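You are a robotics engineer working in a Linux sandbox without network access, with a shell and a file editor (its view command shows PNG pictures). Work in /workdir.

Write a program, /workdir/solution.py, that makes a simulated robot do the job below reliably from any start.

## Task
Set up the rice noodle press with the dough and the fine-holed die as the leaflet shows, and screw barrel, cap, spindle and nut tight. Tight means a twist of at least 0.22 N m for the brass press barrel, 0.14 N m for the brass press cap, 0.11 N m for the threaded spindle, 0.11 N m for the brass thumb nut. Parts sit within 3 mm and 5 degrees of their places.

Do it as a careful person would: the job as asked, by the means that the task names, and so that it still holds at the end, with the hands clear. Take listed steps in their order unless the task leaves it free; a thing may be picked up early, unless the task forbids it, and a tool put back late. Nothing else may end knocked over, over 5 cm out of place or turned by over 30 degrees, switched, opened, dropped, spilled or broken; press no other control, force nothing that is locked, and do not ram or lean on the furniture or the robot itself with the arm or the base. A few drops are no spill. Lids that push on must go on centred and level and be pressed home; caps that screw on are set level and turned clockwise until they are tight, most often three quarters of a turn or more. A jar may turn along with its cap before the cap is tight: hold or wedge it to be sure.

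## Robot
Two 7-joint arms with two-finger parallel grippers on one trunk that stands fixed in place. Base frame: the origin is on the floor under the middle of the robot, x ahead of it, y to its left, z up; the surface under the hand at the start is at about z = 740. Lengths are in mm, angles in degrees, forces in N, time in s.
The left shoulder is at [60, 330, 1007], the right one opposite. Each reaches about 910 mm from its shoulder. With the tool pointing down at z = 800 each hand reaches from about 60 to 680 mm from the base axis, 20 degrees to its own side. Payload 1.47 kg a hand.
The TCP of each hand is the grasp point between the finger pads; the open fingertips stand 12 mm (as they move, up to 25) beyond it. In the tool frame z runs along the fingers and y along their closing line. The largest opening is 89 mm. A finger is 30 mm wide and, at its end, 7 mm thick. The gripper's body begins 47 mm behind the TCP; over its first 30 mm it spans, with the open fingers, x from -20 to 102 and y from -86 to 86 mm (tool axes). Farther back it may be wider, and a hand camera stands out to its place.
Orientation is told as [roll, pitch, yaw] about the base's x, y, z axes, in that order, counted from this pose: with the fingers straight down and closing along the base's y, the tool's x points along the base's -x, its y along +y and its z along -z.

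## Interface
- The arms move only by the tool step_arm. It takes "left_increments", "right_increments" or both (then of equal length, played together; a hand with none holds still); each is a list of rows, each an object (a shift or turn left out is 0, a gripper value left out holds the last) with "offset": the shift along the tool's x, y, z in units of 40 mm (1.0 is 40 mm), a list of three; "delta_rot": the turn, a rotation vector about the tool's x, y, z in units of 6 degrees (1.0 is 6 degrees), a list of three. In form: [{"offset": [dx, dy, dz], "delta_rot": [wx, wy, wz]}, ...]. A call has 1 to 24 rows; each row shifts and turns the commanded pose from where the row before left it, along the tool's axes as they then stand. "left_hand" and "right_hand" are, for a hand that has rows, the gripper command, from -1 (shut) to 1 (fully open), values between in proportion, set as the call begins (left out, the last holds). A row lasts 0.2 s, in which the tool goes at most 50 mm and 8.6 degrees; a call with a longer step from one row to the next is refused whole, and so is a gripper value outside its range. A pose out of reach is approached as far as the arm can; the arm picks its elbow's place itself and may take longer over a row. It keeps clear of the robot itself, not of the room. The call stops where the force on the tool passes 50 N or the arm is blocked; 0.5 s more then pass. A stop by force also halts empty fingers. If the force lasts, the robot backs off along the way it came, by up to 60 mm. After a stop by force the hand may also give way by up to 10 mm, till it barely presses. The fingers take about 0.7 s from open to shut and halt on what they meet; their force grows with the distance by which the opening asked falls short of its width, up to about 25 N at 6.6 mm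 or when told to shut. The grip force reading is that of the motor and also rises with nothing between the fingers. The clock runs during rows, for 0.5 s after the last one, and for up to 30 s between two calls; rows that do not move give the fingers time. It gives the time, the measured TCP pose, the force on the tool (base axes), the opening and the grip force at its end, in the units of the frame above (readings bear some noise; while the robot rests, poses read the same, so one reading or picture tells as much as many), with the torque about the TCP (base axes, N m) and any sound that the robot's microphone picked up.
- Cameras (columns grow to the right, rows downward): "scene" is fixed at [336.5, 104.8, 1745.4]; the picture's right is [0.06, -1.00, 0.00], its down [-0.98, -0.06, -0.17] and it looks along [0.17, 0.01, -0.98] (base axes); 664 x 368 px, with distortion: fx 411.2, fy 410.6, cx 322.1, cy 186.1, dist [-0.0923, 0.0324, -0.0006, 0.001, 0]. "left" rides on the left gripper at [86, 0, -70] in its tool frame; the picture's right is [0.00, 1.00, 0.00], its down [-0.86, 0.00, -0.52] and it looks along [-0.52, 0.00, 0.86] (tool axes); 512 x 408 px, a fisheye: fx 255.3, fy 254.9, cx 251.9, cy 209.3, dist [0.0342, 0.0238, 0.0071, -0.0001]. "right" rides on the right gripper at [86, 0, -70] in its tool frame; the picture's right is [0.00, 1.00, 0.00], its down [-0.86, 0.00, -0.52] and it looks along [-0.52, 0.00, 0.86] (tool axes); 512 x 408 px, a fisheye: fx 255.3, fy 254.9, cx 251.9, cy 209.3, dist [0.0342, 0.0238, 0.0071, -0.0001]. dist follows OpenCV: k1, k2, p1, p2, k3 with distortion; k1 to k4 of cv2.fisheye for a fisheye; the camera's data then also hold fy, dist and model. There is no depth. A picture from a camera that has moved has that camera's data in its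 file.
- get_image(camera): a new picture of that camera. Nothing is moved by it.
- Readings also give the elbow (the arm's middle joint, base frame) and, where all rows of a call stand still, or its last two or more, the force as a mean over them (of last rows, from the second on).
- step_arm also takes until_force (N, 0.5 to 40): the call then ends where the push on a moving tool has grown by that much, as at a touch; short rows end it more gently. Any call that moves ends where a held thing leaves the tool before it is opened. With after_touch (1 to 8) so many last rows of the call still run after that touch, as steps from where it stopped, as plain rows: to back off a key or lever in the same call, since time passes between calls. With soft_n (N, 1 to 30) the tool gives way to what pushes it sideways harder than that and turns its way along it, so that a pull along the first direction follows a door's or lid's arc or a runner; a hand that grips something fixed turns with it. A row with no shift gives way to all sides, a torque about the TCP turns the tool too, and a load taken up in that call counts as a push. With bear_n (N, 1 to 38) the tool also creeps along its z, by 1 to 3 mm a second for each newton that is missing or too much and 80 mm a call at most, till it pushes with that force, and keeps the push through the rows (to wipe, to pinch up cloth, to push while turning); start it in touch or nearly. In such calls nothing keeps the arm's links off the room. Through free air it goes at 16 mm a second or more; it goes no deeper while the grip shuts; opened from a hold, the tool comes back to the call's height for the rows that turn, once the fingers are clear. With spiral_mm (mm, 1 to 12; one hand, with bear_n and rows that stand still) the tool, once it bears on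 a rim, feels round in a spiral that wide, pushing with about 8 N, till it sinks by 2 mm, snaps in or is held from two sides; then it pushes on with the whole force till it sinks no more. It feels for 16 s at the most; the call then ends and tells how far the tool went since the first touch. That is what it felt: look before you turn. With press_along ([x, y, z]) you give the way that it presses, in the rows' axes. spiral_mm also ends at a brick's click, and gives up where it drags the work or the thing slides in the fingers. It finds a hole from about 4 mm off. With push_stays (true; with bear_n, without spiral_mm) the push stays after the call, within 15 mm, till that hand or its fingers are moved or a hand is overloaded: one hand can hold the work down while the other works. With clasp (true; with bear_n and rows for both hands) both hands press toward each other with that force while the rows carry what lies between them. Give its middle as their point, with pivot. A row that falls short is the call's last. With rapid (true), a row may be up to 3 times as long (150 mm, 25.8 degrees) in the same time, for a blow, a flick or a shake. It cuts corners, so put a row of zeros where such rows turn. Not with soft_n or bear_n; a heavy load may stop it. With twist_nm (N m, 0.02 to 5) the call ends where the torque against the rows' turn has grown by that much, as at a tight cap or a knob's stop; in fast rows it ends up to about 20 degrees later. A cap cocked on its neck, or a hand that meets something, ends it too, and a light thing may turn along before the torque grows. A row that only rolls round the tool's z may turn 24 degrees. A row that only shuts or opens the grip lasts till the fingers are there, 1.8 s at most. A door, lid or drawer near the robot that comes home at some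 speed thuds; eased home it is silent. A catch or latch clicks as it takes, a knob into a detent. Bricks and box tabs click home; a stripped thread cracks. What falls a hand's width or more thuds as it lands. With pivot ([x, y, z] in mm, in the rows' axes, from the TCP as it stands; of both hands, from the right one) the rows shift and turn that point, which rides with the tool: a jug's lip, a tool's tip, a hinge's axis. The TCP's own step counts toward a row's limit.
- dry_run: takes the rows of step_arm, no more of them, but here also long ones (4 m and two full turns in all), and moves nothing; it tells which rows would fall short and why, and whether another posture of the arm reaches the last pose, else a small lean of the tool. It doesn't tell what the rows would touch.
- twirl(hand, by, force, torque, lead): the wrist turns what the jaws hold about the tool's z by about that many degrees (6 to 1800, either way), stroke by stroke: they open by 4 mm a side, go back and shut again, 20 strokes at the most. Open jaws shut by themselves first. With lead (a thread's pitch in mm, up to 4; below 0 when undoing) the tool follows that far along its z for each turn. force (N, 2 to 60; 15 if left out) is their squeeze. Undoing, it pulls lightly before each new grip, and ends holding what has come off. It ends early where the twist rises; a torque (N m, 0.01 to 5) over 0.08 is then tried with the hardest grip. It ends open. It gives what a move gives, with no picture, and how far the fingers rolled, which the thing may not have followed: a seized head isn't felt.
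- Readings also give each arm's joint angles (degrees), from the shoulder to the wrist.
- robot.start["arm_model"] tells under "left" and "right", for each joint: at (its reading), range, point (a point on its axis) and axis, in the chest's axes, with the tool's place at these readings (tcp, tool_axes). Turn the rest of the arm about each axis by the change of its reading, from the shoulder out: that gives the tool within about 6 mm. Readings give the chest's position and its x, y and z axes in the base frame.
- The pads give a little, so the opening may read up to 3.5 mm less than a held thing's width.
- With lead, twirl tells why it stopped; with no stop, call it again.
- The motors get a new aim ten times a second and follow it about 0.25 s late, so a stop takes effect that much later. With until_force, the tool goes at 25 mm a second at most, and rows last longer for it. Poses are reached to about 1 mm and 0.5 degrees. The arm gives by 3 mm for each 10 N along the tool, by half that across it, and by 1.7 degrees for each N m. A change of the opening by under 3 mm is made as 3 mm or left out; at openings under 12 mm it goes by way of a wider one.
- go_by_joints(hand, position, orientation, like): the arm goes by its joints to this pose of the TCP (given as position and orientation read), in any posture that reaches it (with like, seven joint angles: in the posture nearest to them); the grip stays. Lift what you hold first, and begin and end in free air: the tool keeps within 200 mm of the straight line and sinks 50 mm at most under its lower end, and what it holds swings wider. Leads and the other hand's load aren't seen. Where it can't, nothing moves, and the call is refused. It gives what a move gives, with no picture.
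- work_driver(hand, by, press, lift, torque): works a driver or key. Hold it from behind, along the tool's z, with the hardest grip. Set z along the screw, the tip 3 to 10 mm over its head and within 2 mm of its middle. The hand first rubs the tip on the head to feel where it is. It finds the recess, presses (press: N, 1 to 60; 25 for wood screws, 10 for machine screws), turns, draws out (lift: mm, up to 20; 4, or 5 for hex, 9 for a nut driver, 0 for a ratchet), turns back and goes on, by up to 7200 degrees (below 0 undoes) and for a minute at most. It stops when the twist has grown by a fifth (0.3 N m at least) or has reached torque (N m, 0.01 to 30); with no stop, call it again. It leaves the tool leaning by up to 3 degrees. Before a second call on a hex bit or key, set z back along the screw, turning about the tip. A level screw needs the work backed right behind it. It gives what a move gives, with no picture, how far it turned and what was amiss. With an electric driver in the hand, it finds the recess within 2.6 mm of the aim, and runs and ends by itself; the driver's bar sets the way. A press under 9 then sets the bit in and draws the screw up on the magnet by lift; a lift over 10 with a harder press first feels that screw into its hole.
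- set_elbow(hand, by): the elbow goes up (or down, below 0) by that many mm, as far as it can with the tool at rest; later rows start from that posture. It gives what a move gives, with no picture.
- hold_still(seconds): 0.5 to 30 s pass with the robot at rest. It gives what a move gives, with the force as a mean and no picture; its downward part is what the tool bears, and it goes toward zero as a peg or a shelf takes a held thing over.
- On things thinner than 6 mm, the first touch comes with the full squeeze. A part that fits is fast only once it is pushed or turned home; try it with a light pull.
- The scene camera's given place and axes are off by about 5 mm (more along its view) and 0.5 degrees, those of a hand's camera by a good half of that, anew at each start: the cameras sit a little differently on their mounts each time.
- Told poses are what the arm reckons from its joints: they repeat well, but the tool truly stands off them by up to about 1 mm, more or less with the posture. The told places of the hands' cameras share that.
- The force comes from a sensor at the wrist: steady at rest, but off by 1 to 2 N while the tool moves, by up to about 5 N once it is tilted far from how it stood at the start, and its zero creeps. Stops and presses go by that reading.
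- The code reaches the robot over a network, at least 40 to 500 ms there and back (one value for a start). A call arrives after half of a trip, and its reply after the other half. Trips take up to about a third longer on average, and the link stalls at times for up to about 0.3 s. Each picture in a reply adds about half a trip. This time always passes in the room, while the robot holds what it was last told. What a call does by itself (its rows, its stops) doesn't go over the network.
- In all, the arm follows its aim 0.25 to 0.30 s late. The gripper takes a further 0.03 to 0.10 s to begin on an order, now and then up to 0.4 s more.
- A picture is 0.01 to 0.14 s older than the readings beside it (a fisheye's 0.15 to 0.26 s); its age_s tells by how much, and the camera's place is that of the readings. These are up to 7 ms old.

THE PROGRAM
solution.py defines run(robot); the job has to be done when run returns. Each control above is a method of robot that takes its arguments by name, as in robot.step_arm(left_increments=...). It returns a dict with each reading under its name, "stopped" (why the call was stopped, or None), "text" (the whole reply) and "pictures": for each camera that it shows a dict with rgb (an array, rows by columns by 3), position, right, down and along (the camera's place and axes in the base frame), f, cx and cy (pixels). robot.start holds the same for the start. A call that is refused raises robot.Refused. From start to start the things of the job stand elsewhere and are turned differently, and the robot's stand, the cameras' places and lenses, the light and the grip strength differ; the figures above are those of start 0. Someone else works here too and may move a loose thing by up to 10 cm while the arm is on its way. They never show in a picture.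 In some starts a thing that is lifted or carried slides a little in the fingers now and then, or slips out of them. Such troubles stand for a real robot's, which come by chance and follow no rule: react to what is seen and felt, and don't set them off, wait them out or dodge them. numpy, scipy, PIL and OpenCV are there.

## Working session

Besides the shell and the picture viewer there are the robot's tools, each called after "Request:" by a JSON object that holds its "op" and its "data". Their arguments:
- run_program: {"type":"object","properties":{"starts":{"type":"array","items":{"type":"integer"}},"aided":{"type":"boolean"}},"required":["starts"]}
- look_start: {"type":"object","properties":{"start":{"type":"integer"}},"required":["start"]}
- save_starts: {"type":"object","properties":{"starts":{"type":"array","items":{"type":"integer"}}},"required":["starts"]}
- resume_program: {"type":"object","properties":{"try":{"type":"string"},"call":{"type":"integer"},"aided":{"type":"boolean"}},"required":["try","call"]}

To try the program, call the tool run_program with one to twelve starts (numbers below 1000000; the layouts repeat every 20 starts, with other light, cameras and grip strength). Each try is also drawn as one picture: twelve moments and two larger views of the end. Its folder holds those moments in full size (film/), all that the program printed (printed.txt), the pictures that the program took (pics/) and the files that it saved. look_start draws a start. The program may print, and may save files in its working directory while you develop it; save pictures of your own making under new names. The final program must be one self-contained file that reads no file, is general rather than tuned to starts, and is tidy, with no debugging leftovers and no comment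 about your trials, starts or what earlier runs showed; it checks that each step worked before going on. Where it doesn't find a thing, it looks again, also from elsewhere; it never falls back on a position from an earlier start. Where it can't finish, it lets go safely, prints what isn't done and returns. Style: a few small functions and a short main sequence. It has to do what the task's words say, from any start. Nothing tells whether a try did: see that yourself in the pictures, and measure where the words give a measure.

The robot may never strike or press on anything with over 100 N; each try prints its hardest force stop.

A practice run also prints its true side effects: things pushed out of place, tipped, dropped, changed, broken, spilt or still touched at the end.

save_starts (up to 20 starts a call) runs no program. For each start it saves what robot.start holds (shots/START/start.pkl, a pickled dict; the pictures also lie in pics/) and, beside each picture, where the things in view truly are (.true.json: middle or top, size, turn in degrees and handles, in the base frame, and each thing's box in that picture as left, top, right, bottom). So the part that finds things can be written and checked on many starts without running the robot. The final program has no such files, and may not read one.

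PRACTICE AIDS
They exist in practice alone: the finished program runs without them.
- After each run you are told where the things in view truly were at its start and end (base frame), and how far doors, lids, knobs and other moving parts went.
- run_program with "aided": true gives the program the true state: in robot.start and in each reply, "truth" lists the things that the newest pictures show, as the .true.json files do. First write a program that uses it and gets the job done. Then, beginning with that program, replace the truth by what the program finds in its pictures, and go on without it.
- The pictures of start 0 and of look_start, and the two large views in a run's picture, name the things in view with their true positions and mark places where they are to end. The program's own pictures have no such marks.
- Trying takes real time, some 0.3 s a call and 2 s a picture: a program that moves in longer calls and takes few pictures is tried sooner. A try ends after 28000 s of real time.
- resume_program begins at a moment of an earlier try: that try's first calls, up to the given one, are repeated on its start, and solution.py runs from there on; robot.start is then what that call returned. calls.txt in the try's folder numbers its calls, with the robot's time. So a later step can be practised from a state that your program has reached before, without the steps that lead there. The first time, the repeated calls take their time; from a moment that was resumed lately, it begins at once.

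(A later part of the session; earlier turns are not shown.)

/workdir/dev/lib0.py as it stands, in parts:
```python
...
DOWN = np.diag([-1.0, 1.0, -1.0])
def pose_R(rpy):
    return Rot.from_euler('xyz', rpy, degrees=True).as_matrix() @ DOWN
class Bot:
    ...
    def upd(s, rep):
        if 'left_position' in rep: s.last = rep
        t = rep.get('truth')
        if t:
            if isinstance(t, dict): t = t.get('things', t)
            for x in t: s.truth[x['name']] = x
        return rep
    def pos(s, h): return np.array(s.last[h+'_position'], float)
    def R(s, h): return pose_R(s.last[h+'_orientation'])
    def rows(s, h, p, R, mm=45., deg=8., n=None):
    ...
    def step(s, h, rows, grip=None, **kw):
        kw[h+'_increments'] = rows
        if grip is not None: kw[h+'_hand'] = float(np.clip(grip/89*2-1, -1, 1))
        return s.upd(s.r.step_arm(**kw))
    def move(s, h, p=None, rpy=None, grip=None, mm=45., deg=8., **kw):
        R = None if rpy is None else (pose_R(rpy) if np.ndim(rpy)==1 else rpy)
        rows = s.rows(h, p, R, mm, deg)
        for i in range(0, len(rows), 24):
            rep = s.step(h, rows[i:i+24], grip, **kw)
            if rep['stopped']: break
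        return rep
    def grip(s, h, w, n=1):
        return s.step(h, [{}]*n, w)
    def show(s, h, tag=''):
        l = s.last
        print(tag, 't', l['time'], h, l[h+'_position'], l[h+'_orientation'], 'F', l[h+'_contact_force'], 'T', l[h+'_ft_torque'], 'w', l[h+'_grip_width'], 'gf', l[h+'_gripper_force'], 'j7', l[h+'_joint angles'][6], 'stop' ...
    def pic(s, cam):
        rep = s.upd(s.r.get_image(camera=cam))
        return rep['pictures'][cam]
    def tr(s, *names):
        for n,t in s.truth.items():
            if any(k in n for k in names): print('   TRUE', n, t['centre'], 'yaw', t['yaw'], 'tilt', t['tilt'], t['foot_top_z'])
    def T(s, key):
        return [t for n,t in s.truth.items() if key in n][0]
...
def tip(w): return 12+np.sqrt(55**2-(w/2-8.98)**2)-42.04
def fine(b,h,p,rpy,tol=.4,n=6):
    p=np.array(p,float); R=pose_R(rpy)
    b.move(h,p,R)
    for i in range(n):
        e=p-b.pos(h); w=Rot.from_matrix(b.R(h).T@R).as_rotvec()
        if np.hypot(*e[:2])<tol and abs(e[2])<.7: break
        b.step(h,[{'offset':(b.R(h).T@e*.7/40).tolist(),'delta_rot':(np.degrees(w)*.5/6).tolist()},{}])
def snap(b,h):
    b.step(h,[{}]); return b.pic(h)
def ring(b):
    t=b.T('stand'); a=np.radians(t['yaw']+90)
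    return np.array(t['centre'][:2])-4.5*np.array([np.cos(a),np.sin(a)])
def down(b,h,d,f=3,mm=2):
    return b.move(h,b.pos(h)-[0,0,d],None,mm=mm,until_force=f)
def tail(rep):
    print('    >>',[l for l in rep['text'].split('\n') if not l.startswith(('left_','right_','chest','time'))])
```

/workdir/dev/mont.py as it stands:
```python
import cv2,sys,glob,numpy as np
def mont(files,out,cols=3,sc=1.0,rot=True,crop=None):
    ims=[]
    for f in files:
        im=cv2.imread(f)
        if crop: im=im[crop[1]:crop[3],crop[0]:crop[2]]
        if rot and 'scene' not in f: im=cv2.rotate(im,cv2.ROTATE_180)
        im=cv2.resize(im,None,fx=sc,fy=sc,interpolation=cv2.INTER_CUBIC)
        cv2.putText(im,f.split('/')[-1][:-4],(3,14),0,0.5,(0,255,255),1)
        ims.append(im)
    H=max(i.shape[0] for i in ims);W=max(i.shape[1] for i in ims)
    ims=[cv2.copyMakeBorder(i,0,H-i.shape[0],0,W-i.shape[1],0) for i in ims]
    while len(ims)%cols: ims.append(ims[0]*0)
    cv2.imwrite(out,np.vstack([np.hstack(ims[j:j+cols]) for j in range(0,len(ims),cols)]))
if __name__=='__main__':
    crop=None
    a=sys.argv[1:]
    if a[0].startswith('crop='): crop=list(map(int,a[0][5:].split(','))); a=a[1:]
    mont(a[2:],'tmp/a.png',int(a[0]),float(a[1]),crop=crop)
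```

Request:
{"op": "resume_program", "data": {"try": "006_start0", "call": 112, "aided": true}}

```text
start 0: the program ran to its end; ended at 211 s after 21 calls; force stops 0; side effects: press barrel is still touched; picture: runs/007_start0/film.png
truly, at the start (base frame, mm): three-legged press stand middle [625.0, 89.0, 787.0], turned -87.0 degrees; fine-holed die middle [380.0, 205.0, 763.0], turned 85.0 degrees; rice dough roll middle [480.0, 137.0, 771.0], turned 93.0 degrees; steel piston middle [672.0, -47.0, 755.0], turned -137.0 degrees; press crank middle [490.0, 27.0, 765.0], turned -97.0 degrees; brass press barrel middle [625.0, 240.0, 785.0], turned 24.0 degrees; brass press cap middle [562.0, -47.0, 757.0], turned -11.0 degrees; threaded spindle middle [366.0, 44.0, 796.0], turned 85.0 degrees; brass thumb nut middle [449.0, -106.0, 747.0], turned 103.0 degrees; tiffin spoon middle [392.0, 368.0, 811.0], turned -90.0 degrees; tiffin fork middle [456.0, 368.0, 811.0], turned -90.0 degrees; star die middle [387.0, 287.0, 763.0], turned 85.0 degrees; wide-holed die middle [373.0, 123.0, 763.0], turned 85.0 degrees; wooden die board middle [377.0, 169.0, 758.0], turned -95.0 degrees; wooden cutlery block middle [424.0, 370.0, 758.0], turned -90.0 degrees; small steel saucer middle [480.0, 137.0, 745.0], turned 93.0 degrees
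truly, at the end (base frame, mm): three-legged press stand middle [625.0, 88.0, 787.0], turned -95.0 degrees; rice dough roll middle [480.0, 137.0, 771.0], turned 93.0 degrees; steel piston middle [672.0, -47.0, 755.0], turned -137.0 degrees; press crank middle [490.0, 27.0, 765.0], turned -97.0 degrees; brass press barrel middle [621.0, 89.0, 868.0], turned 92.0 degrees; brass press cap middle [562.0, -47.0, 757.0], turned -11.0 degrees; threaded spindle middle [366.0, 44.0, 796.0], turned 85.0 degrees; brass thumb nut middle [449.0, -106.0, 747.0], turned 103.0 degrees; small steel saucer middle [480.0, 137.0, 745.0], turned 93.0 degrees; leaflet middle [851.0, 159.0, 873.0], turned -89.0 degrees; wide-holed die middle [373.0, 123.0, 763.0], turned 85.0 degrees; wooden die board middle [377.0, 169.0, 758.0], turned -95.0 degrees; tiffin carrier lid middle [574.0, 360.0, 754.0], turned 90.0 degrees; tiffin fork middle [456.0, 368.0, 811.0], turned -90.0 degrees; star die middle [387.0, 287.0, 763.0], turned 85.0 degrees; folded blue t-shirt middle [439.0, -337.0, 771.0], turned -89.0 degrees
 -0.04] w 51.7 gf 25.1 j7 121.4 stop None 
 t 196.8 left [620.7, 88.2, 894.6] [-0.1, -0.1, 65.7] F [-1.4, 0.3, 0.8] T [0.05, 0.26, -0.04] w 51.7 gf 25.6 j7 -60.3 stop None 
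 t 197.6 left [620.7, 88.3, 894.6] [-0.1, -0.1, 59.8] F [0.3, -1.2, 0.1] T [-0.07, -0.2, 0.01] w 51.7 gf 25.0 j7 -66.0 stop None 
 t 198.4 left [620.7, 88.4, 894.6] [0.0, -0.1, 53.8] F [-0.1, -0.5, 0.0] T [-0.14, -0.28, -0.01] w 51.7 gf 24.8 j7 -71.9 stop None 
 t 199.3 left [620.7, 88.4, 894.6] [0.0, -0.1, 47.7] F [0.5, -0.8, 0.1] T [0.13, 0.18, 0.03] w 51.7 gf 24.4 j7 -77.8 stop None 
 t 200.1 left [620.8, 88.4, 894.5] [0.0, -0.1, 41.8] F [-0.7, 1.2, 0.3] T [-0.22, -0.2, -0.04] w 51.2 gf 24.6 j7 -83.6 stop None 
 t 201.0 left [620.8, 88.4, 894.5] [0.0, -0.2, 35.9] F [-1.0, 1.6, 0.6] T [-0.15, -0.13, -0.01] w 51.2 gf 25.1 j7 -89.2 stop None 
 t 201.8 left [620.8, 88.4, 894.5] [-0.1, -0.2, 29.9] F [-0.6, 0.7, 0.2] T [-0.3, -0.21, -0.03] w 51.2 gf 23.9 j7 -95.0 stop None 
 t 202.6 left [620.7, 88.5, 894.4] [-0.1, -0.2, 23.9] F [0.5, -1.3, 0.2] T [0.21, 0.04, 0.03] w 51.2 gf 24.3 j7 -100.9 stop None 
 t 203.5 left [620.8, 88.5, 894.4] [-0.2, -0.2, 17.9] F [-0.3, 0.4, -0.1] T [-0.36, -0.16, -0.01] w 51.2 gf 24.5 j7 -106.7 stop None 
 t 204.3 left [620.8, 88.5, 894.4] [-0.2, -0.2, 11.9] F [-0.9, 1.4, 0.9] T [0.09, 0.06, 0.13] w 51.2 gf 24.4 j7 -112.6 stop None 
 t 205.1 left [620.8, 88.5, 894.3] [-0.2, -0.2, 6.4] F [0.1, -1.0, 0.4] T [0.27, 0.02, 0.27] w 51.2 gf 24.0 j7 -118.0 stop None 
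 t 206.0 left [621.0, 88.5, 894.3] [-0.2, -0.2, 0.9] F [-0.1, -0.6, 0.1] T [0.05, 0.0, 0.56] w 51.7 gf 24.8 j7 -123.4 stop None 
 t 206.8 left [621.0, 88.6, 894.1] [0.1, -0.1, -5.3] F [-1.4, 1.4, 0.1] T [-0.17, 0.03, 0.5] w 51.7 gf 24.6 j7 -129.5 stop None 
 t 207.7 left [621.6, 88.5, 894.0] [0.1, -0.2, -11.5] F [2.3, -0.8, 0.2] T [-0.05, -0.07, 0.35] w 52.0 gf 24.9 j7 -135.5 stop None 
 t 208.5 left [621.2, 88.7, 894.2] [0.2, -0.2, -17.8] F [-0.4, -0.1, 0.0] T [0.09, -0.09, 0.23] w 51.7 gf 25.1 j7 -141.6 stop None 
 t 209.3 left [621.5, 88.5, 894.1] [0.0, -0.3, -23.4] F [1.8, -0.1, 0.2] T [0.02, -0.12, 0.45] w 51.7 gf 24.4 j7 -147.1 stop None 
 t 210.2 left [621.2, 88.8, 893.8] [0.0, -0.2, -29.2] F [-0.6, 1.0, 0.1] T [0.0, -0.02, 0.53] w 51.7 gf 24.4 j7 -152.8 stop None 
    >> ["left joints allow a turn about the tool's z of: [20.0, -340.0]"]
   TRUE three-legged press stand [625.0, 88.0, 787.0] yaw -95.0 tilt 0 [740.0, 834.0]
   TRUE brass press barrel [621.0, 89.0, 868.0] yaw 92.0 tilt 0 [823.0, 913.0]
```

```bash
cd /workdir; D=$(ls -d runs/*|tail -1); echo $D; head -10 $D/printed.txt
```

```text
runs/007_start0
 t 192.8 left [620.9, 87.8, 895.3] [0.3, 0.3, -102.1] F [-0.5, -0.5, 0.6] T [0.05, -0.07, 0.0] w 65.3 gf 0.1 j7 121.6 stop None 
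 t 194.6 left [620.9, 88.4, 895.6] [0.2, 0.1, -102.2] F [-0.9, 1.0, 1.6] T [0.03, 0.21, -0.04] w 51.7 gf 25.1 j7 121.4 stop None 
 t 196.8 left [620.7, 88.2, 894.6] [-0.1, -0.1, 65.7] F [-1.4, 0.3, 0.8] T [0.05, 0.26, -0.04] w 51.7 gf 25.6 j7 -60.3 stop None 
 t 197.6 left [620.7, 88.3, 894.6] [-0.1, -0.1, 59.8] F [0.3, -1.2, 0.1] T [-0.07, -0.2, 0.01] w 51.7 gf 25.0 j7 -66.0 stop None 
 t 198.4 left [620.7, 88.4, 894.6] [0.0, -0.1, 53.8] F [-0.1, -0.5, 0.0] T [-0.14, -0.28, -0.01] w 51.7 gf 24.8 j7 -71.9 stop None 
 t 199.3 left [620.7, 88.4, 894.6] [0.0, -0.1, 47.7] F [0.5, -0.8, 0.1] T [0.13, 0.18, 0.03] w 51.7 gf 24.4 j7 -77.8 stop None 
 t 200.1 left [620.8, 88.4, 894.5] [0.0, -0.1, 41.8] F [-0.7, 1.2, 0.3] T [-0.22, -0.2, -0.04] w 51.2 gf 24.6 j7 -83.6 stop None 
 t 201.0 left [620.8, 88.4, 894.5] [0.0, -0.2, 35.9] F [-1.0, 1.6, 0.6] T [-0.15, -0.13, -0.01] w 51.2 gf 25.1 j7 -89.2 stop None 
 t 201.8 left [620.8, 88.4, 894.5] [-0.1, -0.2, 29.9] F [-0.6, 0.7, 0.2] T [-0.3, -0.21, -0.03] w 51.2 gf 23.9 j7 -95.0 stop None 
 t 202.6 left [620.7, 88.5, 894.4] [-0.1, -0.2, 23.9] F [0.5, -1.3, 0.2] T [0.21, 0.04, 0.03] w 51.2 gf 24.3 j7 -100.9 stop None 
```

```bash
cd /workdir; cat >> dev/lib0.py <<'EOF'
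def j7(b,h): return b.last[h+'_joint angles'][6]
def yaw(b,h): return b.last[h+'_orientation'][2]
def roll(b,h,deg,per=24,lead=0,grip=None,**kw):
    n=int(np.ceil(abs(deg)/per)); rows=[{'delta_rot':[0,0,deg/n/6],'offset':[0,0,lead*deg/n/360/40]}]*n
    for i in range(0,n,24):
        rep=b.step(h,rows[i:i+24],grip,**kw)
        if rep['stopped']: break
    return rep
def screw(b,h,w,pitch,tq,name,maxs=6):
    tot=0
    for k in range(maxs):
        a=j7(b,h)
        rep=roll(b,h,a+160,24 if k else 15,bear_n=4,twist_nm=tq*.7); tot+=a-j7(b,h); b.show(h,f'stroke {tot:.0f}')
        if rep['stopped']:
            for i in range(6):
                b.step(h,[{}]*2); b.show(h,'still')
                if b.last[h+'_ft_torque'][2]>1.4*tq: break
                roll(b,h,3)
            else: 
                b.grip(h,w+8); roll(b,h,j7(b,h)-160); b.grip(h,0); continue
            b.grip(h,w+8); snap(b,h); b.tr(name,'stand'); return
        b.grip(h,w+8); b.pic(h); b.tr(name,'stand'); roll(b,h,j7(b,h)-160); b.grip(h,0); b.show(h,'regrip')
EOF
cat dev/lib0.py > solution.py; cat >> solution.py <<'EOF'
def run(robot):
    b = Bot(robot)
    h='left'
    b.pic('scene'); c=np.r_[ring(b),0]
    roll(b,h,j7(b,h)-160); b.grip(h,0)
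    screw(b,h,52,2,.22,'barrel')
    b.move(h,c+[0,0,960],None,grip=60)
    roll(b,h,j7(b,h)+120)
    d=b.T('dough')['centre']
    b.move(h,[d[0],d[1],940],[0,0,0])
    fine(b,h,[d[0],d[1],799-15+tip(41)],[0,0,0]); snap(b,h)
    for w in (41,40,39.4,38.8,38.2):
        b.grip(h,w); b.show(h,f'dough {w}')
        if b.last['left_gripper_force']>3.5: break
        b.grip(h,46)
    b.move(h,[d[0],d[1],990],[0,0,0]); 
    c=np.r_[ring(b),0]
    fine(b,h,c+[0,0,983],[0,0,0]); snap(b,h); b.show(h); b.tr('dough')
    down(b,h,983-914-tip(41),2,4); b.show(h); b.grip(h,50); tail(b.last)
    b.move(h,c+[30,0,980],[0,0,0]); snap(b,h); b.tr('dough')
    d=b.T('piston')['centre']; R=pose_R([0,-10,-30]); p=np.array([d[0],d[1],765])-R[:,2]*(tip(18)-6)
    b.move(h,[600,-20,950],R,grip=40); b.move(h,p+[0,0,60],R); fine(b,h,p,[0,-10,-30]); b.grip(h,0); b.show(h,'piston'); snap(b,h)
    off=b.pos(h)-[d[0],d[1],740]
    b.move(h,p+[0,0,60],R); b.move(h,[600,-20,975],R); fine(b,h,c+off+[0,0,917],[0,-10,-30]); snap(b,h); b.show(h); b.tr('piston')
    down(b,h,25,2,4); b.show(h); b.grip(h,26); tail(b.last); snap(b,h); b.tr('piston')
    b.move(h,c+[0,0,970],[0,0,0],grip=80); snap(b,h)
    d=b.T('cap')['centre']
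    b.move(h,[d[0],d[1],940],[0,0,0]); fine(b,h,[d[0],d[1],743+tip(60)],[0,0,0]); b.grip(h,0); b.show(h,'cap'); snap(b,h)
    b.move(h,[d[0],d[1],950],[0,0,0]); b.move(h,c+[0,0,950],[0,0,0]); roll(b,h,j7(b,h)-160)
    fine(b,h,c+[0,0,942],[0,0,yaw(b,h)]); snap(b,h); b.show(h); b.tr('cap')
    down(b,h,25,3,2); b.show(h); snap(b,h); b.tr('cap')
    screw(b,h,60,2,.14,'cap')
    b.move(h,c+[0,0,980],None,grip=50); roll(b,h,j7(b,h)+120); snap(b,h)
    d=b.T('spindle')['centre']
    b.move(h,[d[0],d[1],960],[0,0,0]); fine(b,h,[d[0],d[1],800+tip(24)],[0,0,0]); snap(b,h); b.grip(h,0); b.show(h,'spindle'); snap(b,h)
    c=np.r_[ring(b),0]
    b.move(h,[d[0],d[1],1030],[0,0,0]); b.move(h,c+[0,0,1030],[0,0,0]); roll(b,h,j7(b,h)-160)
    fine(b,h,c+[0,0,1020],[0,0,yaw(b,h)]); snap(b,h); b.show(h); b.tr('spindle','cap')
    down(b,h,45,3,2); b.show(h); snap(b,h); b.tr('spindle')
    screw(b,h,24,2,.11,'spindle',9)
    b.grip(h,89); snap(b,h); roll(b,h,j7(b,h)+120); snap(b,h)
EOF
```

```text
(no output)
```

Request:
{"op": "resume_program", "data": {"try": "006_start0", "call": 112, "aided": true}}

```text
start 0: the program ran to its end; ended at 472 s after 225 calls; force stops 0; side effects: none; picture: runs/008_start0/film.png
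truly, at the start (base frame, mm): three-legged press stand middle [625.0, 89.0, 787.0], turned -87.0 degrees; fine-holed die middle [380.0, 205.0, 763.0], turned 85.0 degrees; rice dough roll middle [480.0, 137.0, 771.0], turned 93.0 degrees; steel piston middle [672.0, -47.0, 755.0], turned -137.0 degrees; press crank middle [490.0, 27.0, 765.0], turned -97.0 degrees; brass press barrel middle [625.0, 240.0, 785.0], turned 24.0 degrees; brass press cap middle [562.0, -47.0, 757.0], turned -11.0 degrees; threaded spindle middle [366.0, 44.0, 796.0], turned 85.0 degrees; brass thumb nut middle [449.0, -106.0, 747.0], turned 103.0 degrees; tiffin spoon middle [392.0, 368.0, 811.0], turned -90.0 degrees; tiffin fork middle [456.0, 368.0, 811.0], turned -90.0 degrees; star die middle [387.0, 287.0, 763.0], turned 85.0 degrees; wide-holed die middle [373.0, 123.0, 763.0], turned 85.0 degrees; wooden die board middle [377.0, 169.0, 758.0], turned -95.0 degrees; wooden cutlery block middle [424.0, 370.0, 758.0], turned -90.0 degrees; small steel saucer middle [480.0, 137.0, 745.0], turned 93.0 degrees
truly, at the end (base frame, mm): three-legged press stand middle [615.0, 97.0, 787.0], turned -98.0 degrees; rice dough roll middle [480.0, 137.0, 771.0], turned 93.0 degrees; press crank middle [490.0, 27.0, 765.0], turned -97.0 degrees; brass press barrel middle [611.0, 97.0, 868.0], turned 88.0 degrees; brass press cap middle [611.0, 97.0, 918.0], turned -115.0 degrees; threaded spindle middle [611.0, 97.0, 957.0], turned 12.0 degrees; brass thumb nut middle [449.0, -106.0, 747.0], turned 103.0 degrees; small steel saucer middle [480.0, 137.0, 745.0], turned 93.0 degrees; leaflet middle [851.0, 159.0, 873.0], turned -89.0 degrees; wide-holed die middle [372.0, 123.0, 763.0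], turned 85.0 degrees; wooden die board middle [376.0, 169.0, 758.0], turned -95.0 degrees; folded blue t-shirt middle [439.0, -337.0, 771.0], turned -89.0 degrees; tiffin fork middle [456.0, 368.0, 811.0], turned -90.0 degrees; tiffin carrier lid middle [574.0, 360.0, 754.0], turned 90.0 degrees; star die middle [387.0, 287.0, 763.0], turned 85.0 degrees; folded blue t-shirt middle [449.0, -333.0, 750.0], turned -91.0 degrees
grip t 428.3 left [610.6, 97.4, 991.6] [0.1, 0.1, -74.7] F [0.1, 0.0, 0.3] T [-0.03, -0.01, 0.02] w 23.1 gf 25.3 j7 146.5 stop None 
stroke 881 t 432.5 left [610.5, 97.6, 986.6] [-0.1, 0.0, -21.6] F [-0.7, -1.0, 3.6] T [0.02, 0.01, 0.01] w 23.1 gf 25.1 j7 -146.3 stop None 
   TRUE three-legged press stand [615.0, 97.0, 787.0] yaw -98.0 tilt 0 [740.0, 834.0]
   TRUE threaded spindle [611.0, 97.0, 959.0] yaw 170.0 tilt 0 [911.0, 1008.0]
regrip t 438.2 left [610.5, 97.8, 984.8] [0.2, 0.0, -75.2] F [-0.1, 0.3, -0.1] T [-0.01, -0.04, 0.0] w 23.6 gf 24.9 j7 146.1 stop None 
stroke 1014 t 440.5 left [611.0, 97.4, 982.3] [0.0, 0.2, 142.3] F [-1.8, 0.3, 1.5] T [0.08, -0.1, -0.09] w 23.1 gf 25.1 j7 12.9 stop stopped in row 8 (left hand): the torque grew by the amount asked; the 
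still t 441.6 left [611.0, 97.4, 982.3] [-0.1, 0.2, 142.5] F [-1.1, 0.6, 0.7] T [0.08, -0.04, -0.1] w 23.1 gf 25.1 j7 13.1 stop None 
still t 443.4 left [611.0, 97.4, 982.3] [-0.1, 0.2, 139.8] F [-0.5, 0.0, 0.1] T [-0.01, -0.05, 0.09] w 23.1 gf 25.1 j7 10.5 stop None 
still t 445.3 left [611.0, 97.4, 982.2] [-0.1, 0.2, 136.7] F [-0.4, 0.0, 0.2] T [-0.01, -0.05, 0.12] w 23.1 gf 25.0 j7 7.6 stop None 
still t 447.2 left [610.9, 97.4, 982.2] [-0.1, 0.2, 133.9] F [-0.6, 0.1, 0.0] T [0.0, -0.07, 0.13] w 23.1 gf 25.1 j7 4.9 stop None 
still t 449.1 left [610.9, 97.4, 982.1] [-0.1, 0.2, 130.9] F [-0.4, 0.1, 0.1] T [-0.01, -0.02, 0.15] w 23.1 gf 24.9 j7 2.1 stop None 
still t 450.9 left [611.0, 97.4, 982.1] [-0.1, 0.2, 127.9] F [-0.5, -0.1, 0.0] T [-0.03, -0.05, 0.15] w 23.1 gf 25.4 j7 -0.8 stop None 
stroke 1014 t 456.9 left [610.7, 97.2, 982.4] [0.2, -0.4, -71.5] F [-0.6, 0.4, 1.0] T [-0.09, -0.1, -0.14] w 23.6 gf 25.1 j7 150.8 stop stopped in row 1 (left hand): the torque grew by the amount asked; the 
still t 457.9 left [610.6, 97.2, 982.4] [0.3, -0.4, -71.5] F [0.3, -0.6, 0.6] T [-0.11, -0.09, -0.09] w 23.6 gf 24.7 j7 150.7 stop None 
still t 459.8 left [610.7, 97.2, 982.4] [0.2, -0.4, -73.9] F [-0.4, -0.4, 0.1] T [0.0, -0.02, 0.13] w 23.6 gf 24.6 j7 148.5 stop None 
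still t 461.7 left [610.6, 97.2, 982.3] [0.2, -0.4, -76.9] F [-0.3, -0.1, 0.1] T [0.0, -0.02, 0.13] w 23.6 gf 25.2 j7 145.7 stop None 
still t 463.6 left [610.6, 97.2, 982.3] [0.2, -0.4, -79.8] F [-0.4, 0.0, -0.1] T [0.01, -0.05, 0.18] w 23.6 gf 24.4 j7 143.0 stop None 
   TRUE three-legged press stand [615.0, 97.0, 787.0] yaw -98.0 tilt 0 [740.0, 834.0]
   TRUE threaded spindle [611.0, 97.0, 957.0] yaw 12.0 tilt 0 [908.0, 1005.0]
```

```bash
cd /workdir; D=$(ls -d runs/*|tail -1); echo $D; sed 's/ stop None//; s/stopped in row/row/; s/three-legged press //; s/ left / /' $D/printed.txt | head -c 9000
```

```text
runs/008_start0
stroke 241 t 198.9 [621.2, 89.0, 892.7] [-0.1, -0.1, 29.3] F [0.1, -0.1, 0.2] T [-0.28, -0.27, -0.13] w 51.7 gf 24.2 j7 -95.1 stop row 19 (left hand): the torque grew by the amount asked; th 
still t 199.9 [621.2, 88.9, 892.9] [-0.1, -0.2, 29.4] F [-0.2, 1.2, 0.1] T [-0.2, -0.21, -0.12] w 51.7 gf 23.4 j7 -95.0 
still t 202.0 [621.2, 88.9, 893.1] [-0.1, -0.2, 26.8] F [0.3, -0.5, 0.2] T [0.32, 0.18, -0.01] w 51.2 gf 23.5 j7 -97.5 
still t 204.8 [621.3, 88.7, 893.2] [-0.1, -0.2, 23.9] F [0.3, -1.8, -0.5] T [0.05, -0.03, 0.11] w 51.2 gf 23.6 j7 -100.3 
still t 207.5 [621.3, 88.7, 893.4] [-0.1, -0.1, 20.9] F [-1.3, 1.0, 0.1] T [-0.07, 0.02, 0.21] w 51.2 gf 23.5 j7 -103.3 
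still t 209.4 [621.4, 89.1, 893.5] [-0.1, -0.1, 18.3] F [-0.7, 1.4, 0.1] T [0.12, 0.02, 0.28] w 51.2 gf 23.2 j7 -105.9 
still t 211.2 [621.3, 87.8, 893.9] [-0.1, -0.2, 14.8] F [0.7, -0.7, -0.1] T [0.03, -0.02, 0.03] w 51.2 gf 23.7 j7 -109.2 
stroke 242 t 219.6 [620.7, 88.3, 893.6] [0.0, 0.1, -77.9] F [0.7, 0.4, 0.0] T [-0.02, -0.04, -0.45] w 51.7 gf 25.0 j7 146.4 stop row 2 (left hand): the torque grew by the amount asked; the 
still t 220.6 [620.7, 88.3, 893.6] [0.0, 0.1, -77.8] F [1.8, 0.6, 0.0] T [0.0, 0.11, -0.2] w 51.7 gf 24.9 j7 146.5 
still t 222.5 [620.6, 88.3, 893.7] [0.0, 0.1, -79.7] F [-1.4, 0.6, 1.1] T [-0.01, -0.05, 0.18] w 51.2 gf 24.9 j7 144.7 
still t 224.4 [620.5, 88.5, 893.6] [0.0, 0.1, -82.8] F [-1.7, 1.2, 1.1] T [0.04, 0.12, 0.19] w 51.7 gf 25.0 j7 141.9 
still t 226.3 [620.5, 88.1, 893.6] [0.0, 0.1, -85.7] F [0.0, -0.3, 0.1] T [0.02, 0.11, 0.41] w 52.0 gf 24.3 j7 139.3 
   TRUE stand [624.0, 91.0, 787.0] yaw -96.0 tilt 0 [740.0, 834.0]
   TRUE brass press barrel [620.0, 91.0, 868.0] yaw 91.0 tilt 0 [823.0, 913.0]
dough 41 t 243.3 [479.8, 136.8, 808.2] [0.2, 0.4, 0.1] F [-0.2, -0.1, 0.5] T [0.02, -0.05, 0.0] w 40.8 gf 0.2 j7 -108.0 
dough 40 t 245.4 [479.8, 136.8, 808.3] [0.2, 0.4, 0.1] F [-0.2, -0.2, 0.3] T [0.01, -0.02, -0.01] w 40.0 gf 0.4 j7 -108.0 
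dough 39.4 t 247.5 [479.8, 136.8, 808.4] [0.2, 0.4, 0.1] F [-0.3, -0.1, 0.4] T [0.01, -0.03, 0.0] w 39.3 gf 0.9 j7 -108.0 
dough 38.8 t 249.6 [479.8, 136.8, 808.6] [0.2, 0.4, 0.1] F [-0.2, -0.1, 0.4] T [0.02, -0.01, 0.0] w 38.8 gf 0.9 j7 -108.0 
dough 38.2 t 251.6 [479.9, 136.5, 808.0] [0.2, 0.4, 0.1] F [-0.2, -0.2, 0.7] T [0.01, -0.02, 0.0] w 38.4 gf 1.3 j7 -108.0 
 t 263.1 [619.4, 91.0, 982.5] [0.2, -0.4, -0.4] F [-0.2, -0.2, 0.2] T [0.04, -0.02, 0.0] w 46.1 gf 0.1 j7 -126.8 
   TRUE rice dough roll [480.0, 137.0, 771.0] yaw 93.0 tilt 0 [744.0, 799.0]
 t 266.3 [619.6, 91.5, 936.8] [0.2, -0.4, -0.4] F [-0.4, -0.1, 0.4] T [0.02, -0.04, 0.01] w 46.1 gf 0.0 j7 -125.0 
    >> ["left joints allow a turn about the tool's z of: [50.0, -320.0]"]
   TRUE rice dough roll [480.0, 137.0, 771.0] yaw 93.0 tilt 0 [744.0, 799.0]
piston t 280.9 [670.4, -42.5, 784.5] [0.0, -10.2, -29.3] F [0.0, -0.6, 0.5] T [0.02, 0.02, 0.0] w 19.6 gf 24.8 j7 -149.1 
 t 294.8 [617.3, 96.3, 961.5] [-0.2, -10.2, -29.9] F [-0.1, 0.0, -1.4] T [0.0, 0.0, 0.0] w 19.6 gf 24.8 j7 -148.9 
   TRUE steel piston [621.0, 94.0, 932.0] yaw -134.0 tilt 0 [917.0, 947.0]
 t 296.1 [617.6, 95.8, 957.5] [-0.1, -10.2, -29.9] F [0.1, -0.2, 0.1] T [0.02, -0.01, 0.0] w 19.6 gf 25.1 j7 -148.8 stop row 3 (left hand): the force on the tool changed by as much 
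    >> ["left joints allow a turn about the tool's z of: [20.0, -350.0]"]
   TRUE steel piston [620.0, 92.0, 925.0] yaw -135.0 tilt 8 [906.0, 944.0]
cap t 313.2 [562.1, -47.5, 763.8] [0.1, 0.5, -0.4] F [-0.7, 0.4, 0.3] T [-0.03, -0.04, -0.01] w 59.7 gf 24.5 j7 -109.2 
 t 328.5 [619.3, 91.5, 941.5] [0.3, 0.3, -76.7] F [-0.3, -0.1, -1.7] T [0.0, -0.04, 0.0] w 59.7 gf 25.1 j7 152.6 
   TRUE brass press cap [619.0, 92.0, 935.0] yaw -87.0 tilt 0 [918.0, 952.0]
 t 330.4 [620.0, 91.3, 931.9] [0.4, 0.3, -76.7] F [1.2, -1.0, -2.2] T [-0.08, -0.11, -0.01] w 59.7 gf 24.8 j7 153.0 stop row 6 (left hand): the force on the tool changed by as much 
   TRUE brass press cap [620.0, 91.0, 927.0] yaw -87.0 tilt 0 [910.0, 944.0]
stroke 306 t 336.6 [620.0, 91.1, 929.3] [0.0, -0.3, -30.0] F [3.3, -1.1, 1.0] T [0.06, -0.05, 0.02] w 59.7 gf 25.0 j7 -152.9 
   TRUE stand [624.0, 91.0, 787.0] yaw -96.0 tilt 0 [740.0, 834.0]
   TRUE brass press cap [620.0, 91.0, 923.0] yaw -40.0 tilt 0 [906.0, 940.0]
regrip t 343.4 [619.6, 92.0, 928.2] [0.2, 0.1, -76.6] F [-1.5, 2.6, 2.4] T [0.04, -0.02, -0.03] w 60.4 gf 25.1 j7 149.7 
stroke 605 t 347.7 [619.0, 91.5, 926.4] [0.0, -0.1, -26.4] F [-0.1, 1.1, 2.9] T [0.02, -0.01, 0.01] w 60.4 gf 24.3 j7 -149.6 
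   TRUE stand [624.0, 91.0, 787.0] yaw -96.0 tilt 0 [740.0, 834.0]
   TRUE brass press cap [620.0, 91.0, 921.0] yaw 10.0 tilt 0 [904.0, 938.0]
regrip t 353.8 [619.8, 91.0, 924.1] [0.3, 0.2, -76.6] F [2.9, -0.8, 0.0] T [-0.02, 0.02, 0.02] w 60.4 gf 24.2 j7 148.8 
stroke 903 t 357.6 [619.8, 91.0, 922.3] [0.1, -0.2, -25.5] F [-0.8, 1.6, 4.7] T [0.02, 0.02, 0.03] w 60.4 gf 24.8 j7 -148.8 
   TRUE stand [624.0, 91.0, 787.0] yaw -96.0 tilt 0 [740.0, 834.0]
   TRUE brass press cap [620.0, 91.0, 919.0] yaw 61.0 tilt 0 [902.0, 936.0]
regrip t 364.0 [620.0, 90.9, 919.8] [0.2, 0.1, -76.6] F [2.7, -1.0, 0.1] T [0.02, -0.01, 0.02] w 60.0 gf 25.0 j7 148.0 
stroke 1059 t 366.6 [619.9, 91.5, 918.1] [-0.3, 0.1, 118.1] F [-1.0, 1.7, 0.1] T [0.09, -0.12, -0.1] w 60.4 gf 24.8 j7 -8.2 stop row 9 (left hand): the torque grew by the amount asked; the 
still t 367.6 [619.9, 91.6, 918.1] [-0.3, 0.1, 118.1] F [-2.1, 1.9, 0.2] T [0.17, -0.21, -0.05] w 60.4 gf 25.0 j7 -8.2 
still t 369.5 [619.9, 91.5, 918.1] [-0.3, 0.1, 115.4] F [-2.7, 2.7, 0.2] T [0.12, -0.28, 0.15] w 60.4 gf 24.5 j7 -10.9 
still t 371.4 [620.0, 91.6, 918.1] [-0.2, 0.2, 112.5] F [-2.4, 2.6, 0.0] T [0.09, -0.26, 0.17] w 60.4 gf 24.5 j7 -13.7 
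still t 373.3 [620.0, 91.6, 918.0] [-0.3, 0.2, 109.7] F [-1.8, 2.4, 0.0] T [0.02, -0.07, 0.19] w 60.4 gf 25.0 j7 -16.5 
still t 375.2 [620.0, 91.6, 918.0] [-0.3, 0.2, 106.8] F [-1.7, 2.3, 0.2] T [0.01, -0.08, 0.22] w 60.4 gf 24.8 j7 -19.3 
   TRUE stand [624.0, 91.0, 787.0] yaw -97.0 tilt 0 [740.0, 834.0]
   TRUE brass press cap [620.0, 91.0, 918.0] yaw -107.0 tilt 0 [901.0, 935.0]
spindle t 391.2 [366.3, 43.8, 825.4] [0.0, 0.1, -0.1] F [-0.3, -0.5, 0.2] T [-0.02, -0.03, -0.01] w 23.6 gf 25.0 j7 -88.5 
 t 402.8 [610.2, 97.6, 1019.9] [-0.2, 0.1, -72.9] F [-0.3, 0.1, -1.0] T [-0.01, -0.03, 0.0] w 23.6 gf 24.8 j7 148.0 
   TRUE brass press cap [611.0, 97.0, 918.0] yaw -108.0 tilt 0 [901.0, 935.0]
   TRUE threaded spindle [610.0, 98.0, 991.0] yaw 12.0 tilt 0 [943.0, 1040.0]
 t 405.4 [610.6, 97.2, 1003.5] [0.0, 0.0, -72.9] F [2.1, -1.4, -0.3] T [-0.03, 0.12, -0.02] w 23.6 gf 24.7 j7 148.6 stop row 10 (left hand): the force on the tool changed by as muc 
   TRUE threaded spindle [610.0, 98.0, 975.0] yaw 12.0 tilt 0 [926.0, 1023.0]
stroke 295 t 411.4 [610.8, 97.5, 998.3] [-0.1, 0.0, -21.7] F [0.7, -2.9, 0.0] T [0.03, -0.01, 0.02] w 23.6 gf 24.9 j7 -146.8 
   TRUE stand [615.0, 97.0, 787.0] yaw -98.0 tilt 0 [740.0, 834.0]
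   TRUE threaded spindle [611.0, 97.0, 970.0] yaw 63.0 tilt 0 [921.0, 1018.0]
regrip t 416.8 [610.7, 98.0, 998.1] [0.1, 0.0, -74.9] F [-1.3, 0.3, 0.2] T [-0.04, -0.02, -0.01] w 23.1 gf 24.5 j7 146.3 
stroke 588 t 422.4 [610.3, 97.6, 993.1] [0.0, 0.0, -21.6] F [-3.0, 0.1, 3.2] T [0.05, 0.01, 0.03] w 23.1 gf 24.8 j7 -146.5 
   TRUE stand [615.0, 97.0, 787.0] yaw -98.0 tilt 0 [740.0, 834.0]
   TRUE threaded spindle [611.0, 97.0, 964.0] yaw 117.0 tilt 0 [916.0, 1013.0]
regrip t 428.3 [610.6, 97.4, 991.6] [0.1, 0.1, -74.7] F [0.1, 0.0, 0.3] T [-0.03, -0.01, 0.02] w 23.1 gf 25.3 j7 146.5 
stroke 881 t 432.5 [610.5, 97.6, 986.6] [-0.1, 0.0, -21.6] F [-0.7, -1.0, 3.6] T [0.02, 0.01, 0.01] w 23.1 gf 25.1 j7 -146.3 
   TRUE stand [615.0, 97.0, 787.0] yaw -98.0 tilt 0 [740.0, 834.0]
   TRUE threaded spindle [611.0, 97.0, 959.0] yaw 170.0 tilt 0 [911.0, 1008.0]
regrip t 438.2 [610.5, 97.8, 984.8] [0.2, 0.0, -75.2] F [-0.1, 0.3, -0.1] T [-0.01, -0.04, 0.0] w 23.6 gf 24.9 j7 146.1 
stroke 1014 t 440.5 [611.0, 97.4, 982.3] [0.0, 0.2, 142.3] F [-1.8, 0.3, 1.5] T [0.08, -0.1, -0.09] w 23.1 gf 25.1 j7 12.9 stop row 8 (left hand): the torque grew by the amount asked; the 
still t 441.6 [611.0, 97.4, 982.3] [-0.1, 0.2, 142.5] F [-1.1, 0.6, 0.7] T [0.08, -0.04, -0.1] w 23.1 gf 25.1 j7 13.1 
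still t 443.4 [611.0, 97.4, 982.3] [-0.1, 0.2, 139.8] F [-0.5, 0.0, 0.1] T [-0.01, -0.05, 0.09] w 23.1 gf 25.1 j7 10.5 
still t 445.3 [611.0, 97.4, 982.2] [-0.1, 0.2, 136.7] F [-0.4, 0.0, 0.2] T [-0.01, -0.05, 0.12] w 23.1 gf 25.0 j7 7.6 
still t 447.2 [610.9, 97.4, 982.2] [-0.1, 0.2, 133.9] F [-0.6, 0.1, 0.0] T [0.0, -0.07, 0.13] w 23.1 gf 25.1 j7 4.9 
still t 449.1 [610.9, 97.4, 982.1] [-0.1, 0.2, 130.9] F [-0.4, 0.1, 0.1] T [-0.01, -0.02, 0.15] w 23.1 gf 24.9 j7 2.1 
still t 450.9 [611.0, 97.4, 982.1] [-0.1, 0.2, 127.9] F [-0.5, -0.1, 0.0] T [-0.03, -0.05, 0.15] w 23.1 gf 25.4 j7 -0.8 
stroke 1014 t 456.9 [610.7, 97.2, 982.4] [0.2, -0.4, -71.5] F [-0.6, 0.4, 1.0] T [-0.09, -0.1, -0.14] w 23.6 gf 25.1 j7 150.8 stop row 1 (left hand): th
```

```bash
cd /workdir; F=($(ls runs/008_start0/pics/*left.png)); echo ${#F[@]}; n=${#F[@]}; python3 dev/mont.py crop=126,160,386,400 4 1.6 ${F[$((n-24))]} ${F[$((n-22))]} ${F[$((n-20))]} ${F[$((n-19))]} ${F[$((n-18))]} ${F[$((n-17))]} ${F[$((n-16))]} ${F[$((n-11))]} ${F[$((n-10))]} ${F[$((n-8))]} ${F[$((n-2))]} ${F[$((n-1))]}
```

```text
26
```

View /workdir/tmp/a.png

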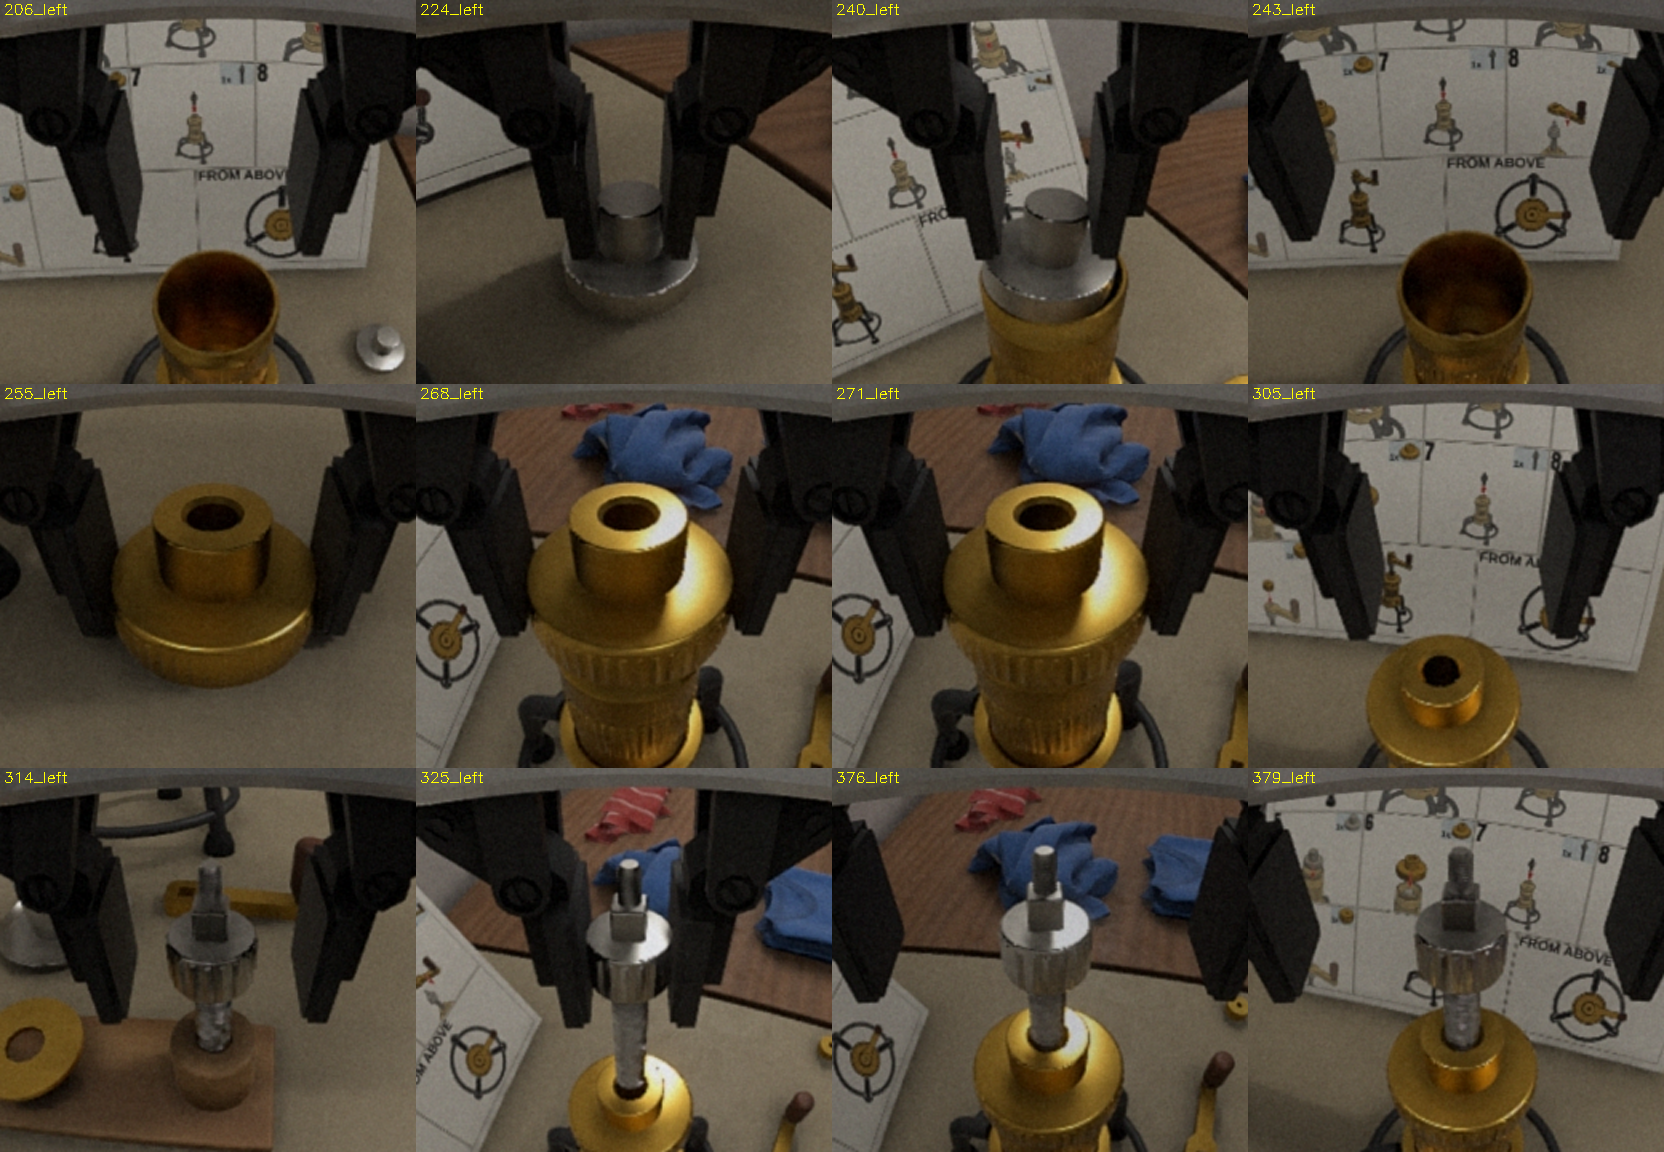

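View /workdir/runs/008_start0/film.png

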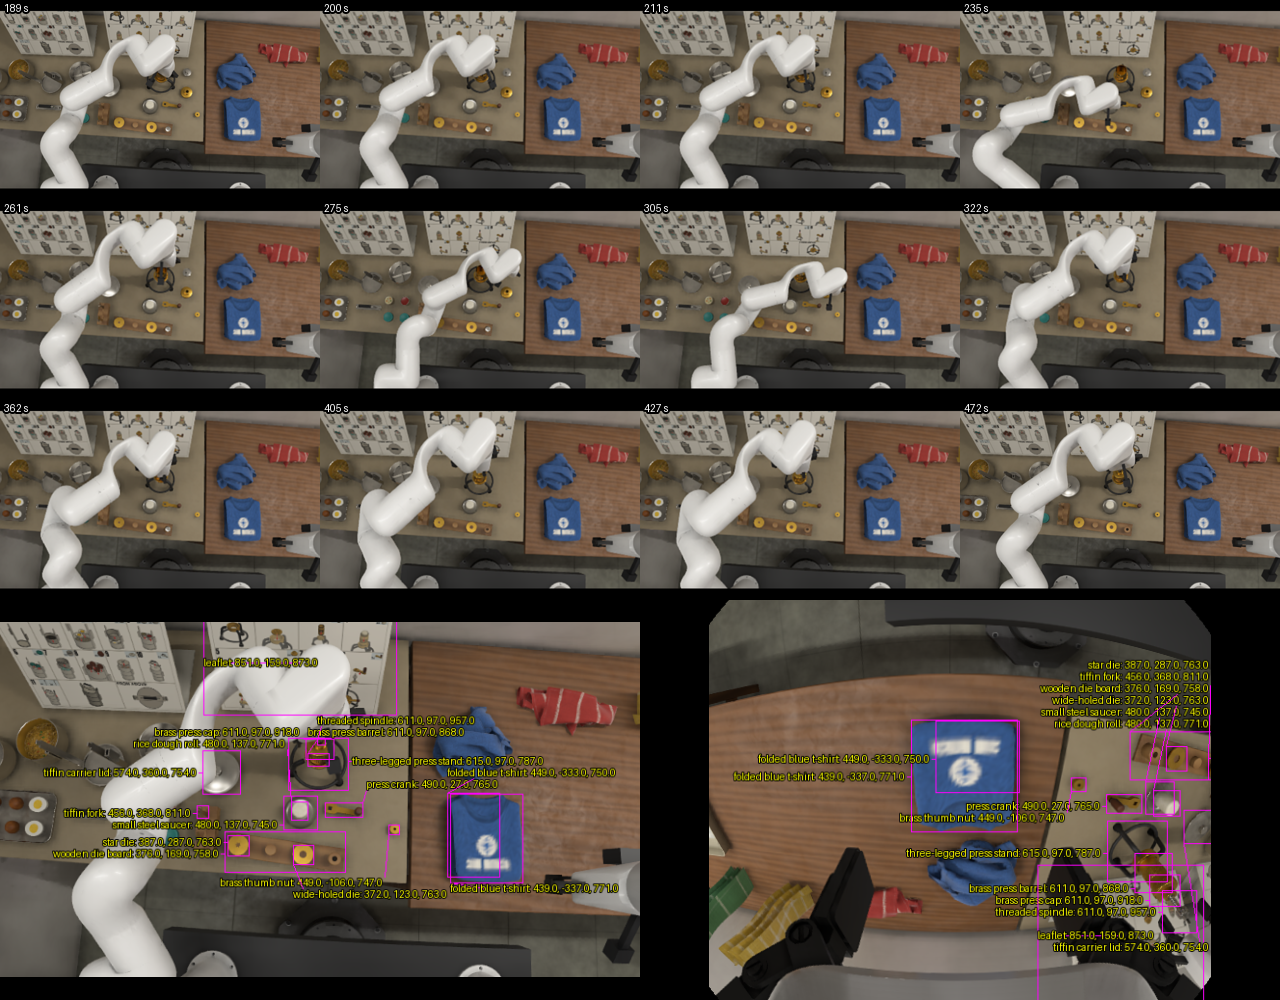

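```bash
cd /workdir; cat >> dev/lib0.py <<'EOF'
SH={'left':np.array([60,330,1007.]),'right':np.array([60,-330,1007.])}
def stretch(h,p,R=DOWN):
    z=R[:,2]; d=np.array(p,float)-246.6*z-SH[h]; a=d@z
    return np.hypot(a,np.linalg.norm(d-a*z)-76.3)
def both(b,pl,pr):
    n=max(len(b.rows('left',pl,DOWN)),len(b.rows('right',pr,DOWN)))
    b.upd(b.r.step_arm(left_increments=b.rows('left',pl,DOWN,n=n)+[{}]*2,right_increments=b.rows('right',pr,DOWN,n=n)+[{}]*2))
PARK={'left':[330,380,1080],'right':[330,-380,1080]}
EOF
cat dev/lib0.py > solution.py; cat >> solution.py <<'EOF'
def run(robot):
    b = Bot(robot); D=[]
    def shot(tag,h):
        p=b.pic(h); D.append(dict(tag=tag,hand=h,pic=p,tcp=b.pos(h) if h!='scene' else None,R=b.R(h) if h!='scene' else None,truth=dict(b.truth)))
    def go(h,p,turn=0):
        if turn: b.step(h,[{'delta_rot':[0,0,turn/5/6]}]*5)
        b.step(h,b.rows(h,p,pose_R([0,0,yaw(b,h)]))+[{}]*2)
    both(b,[430,170,1000],[430,-150,1000]); shot('survey','left'); shot('survey','right')
    both(b,[620,170,980],[620,-150,980]); shot('survey','left'); shot('survey','right')
    c=np.r_[ring(b),0]
    h,o=('left','right') if c[1]>0 else ('right','left')
    b.move(o,PARK[o],[0,0,0])
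    for z,t,dx in ((930,0,0),(860,0,0),(860,-90,0),(860,-90,0),(930,0,0),(900,90,-50)):
        go(h,c+[dx,0,z],t); shot('cal',h)
    go(h,c+[0,0,900],90)
    for k in ('fine','spindle','dough','barrel','piston','cap','crank','nut'):
        t=b.T(k); p=np.r_[t['centre'][:2],max(t['foot_top_z'][1]+35,830)]
        if stretch(h,p+[0,0,40])>640: continue
        b.move(h,np.r_[p[:2],890],None); go(h,p); shot(k,h); b.move(h,np.r_[p[:2],890],None)
    pickle.dump(D,open('data.pkl','wb'))
EOF
```

```text
(no output)
```

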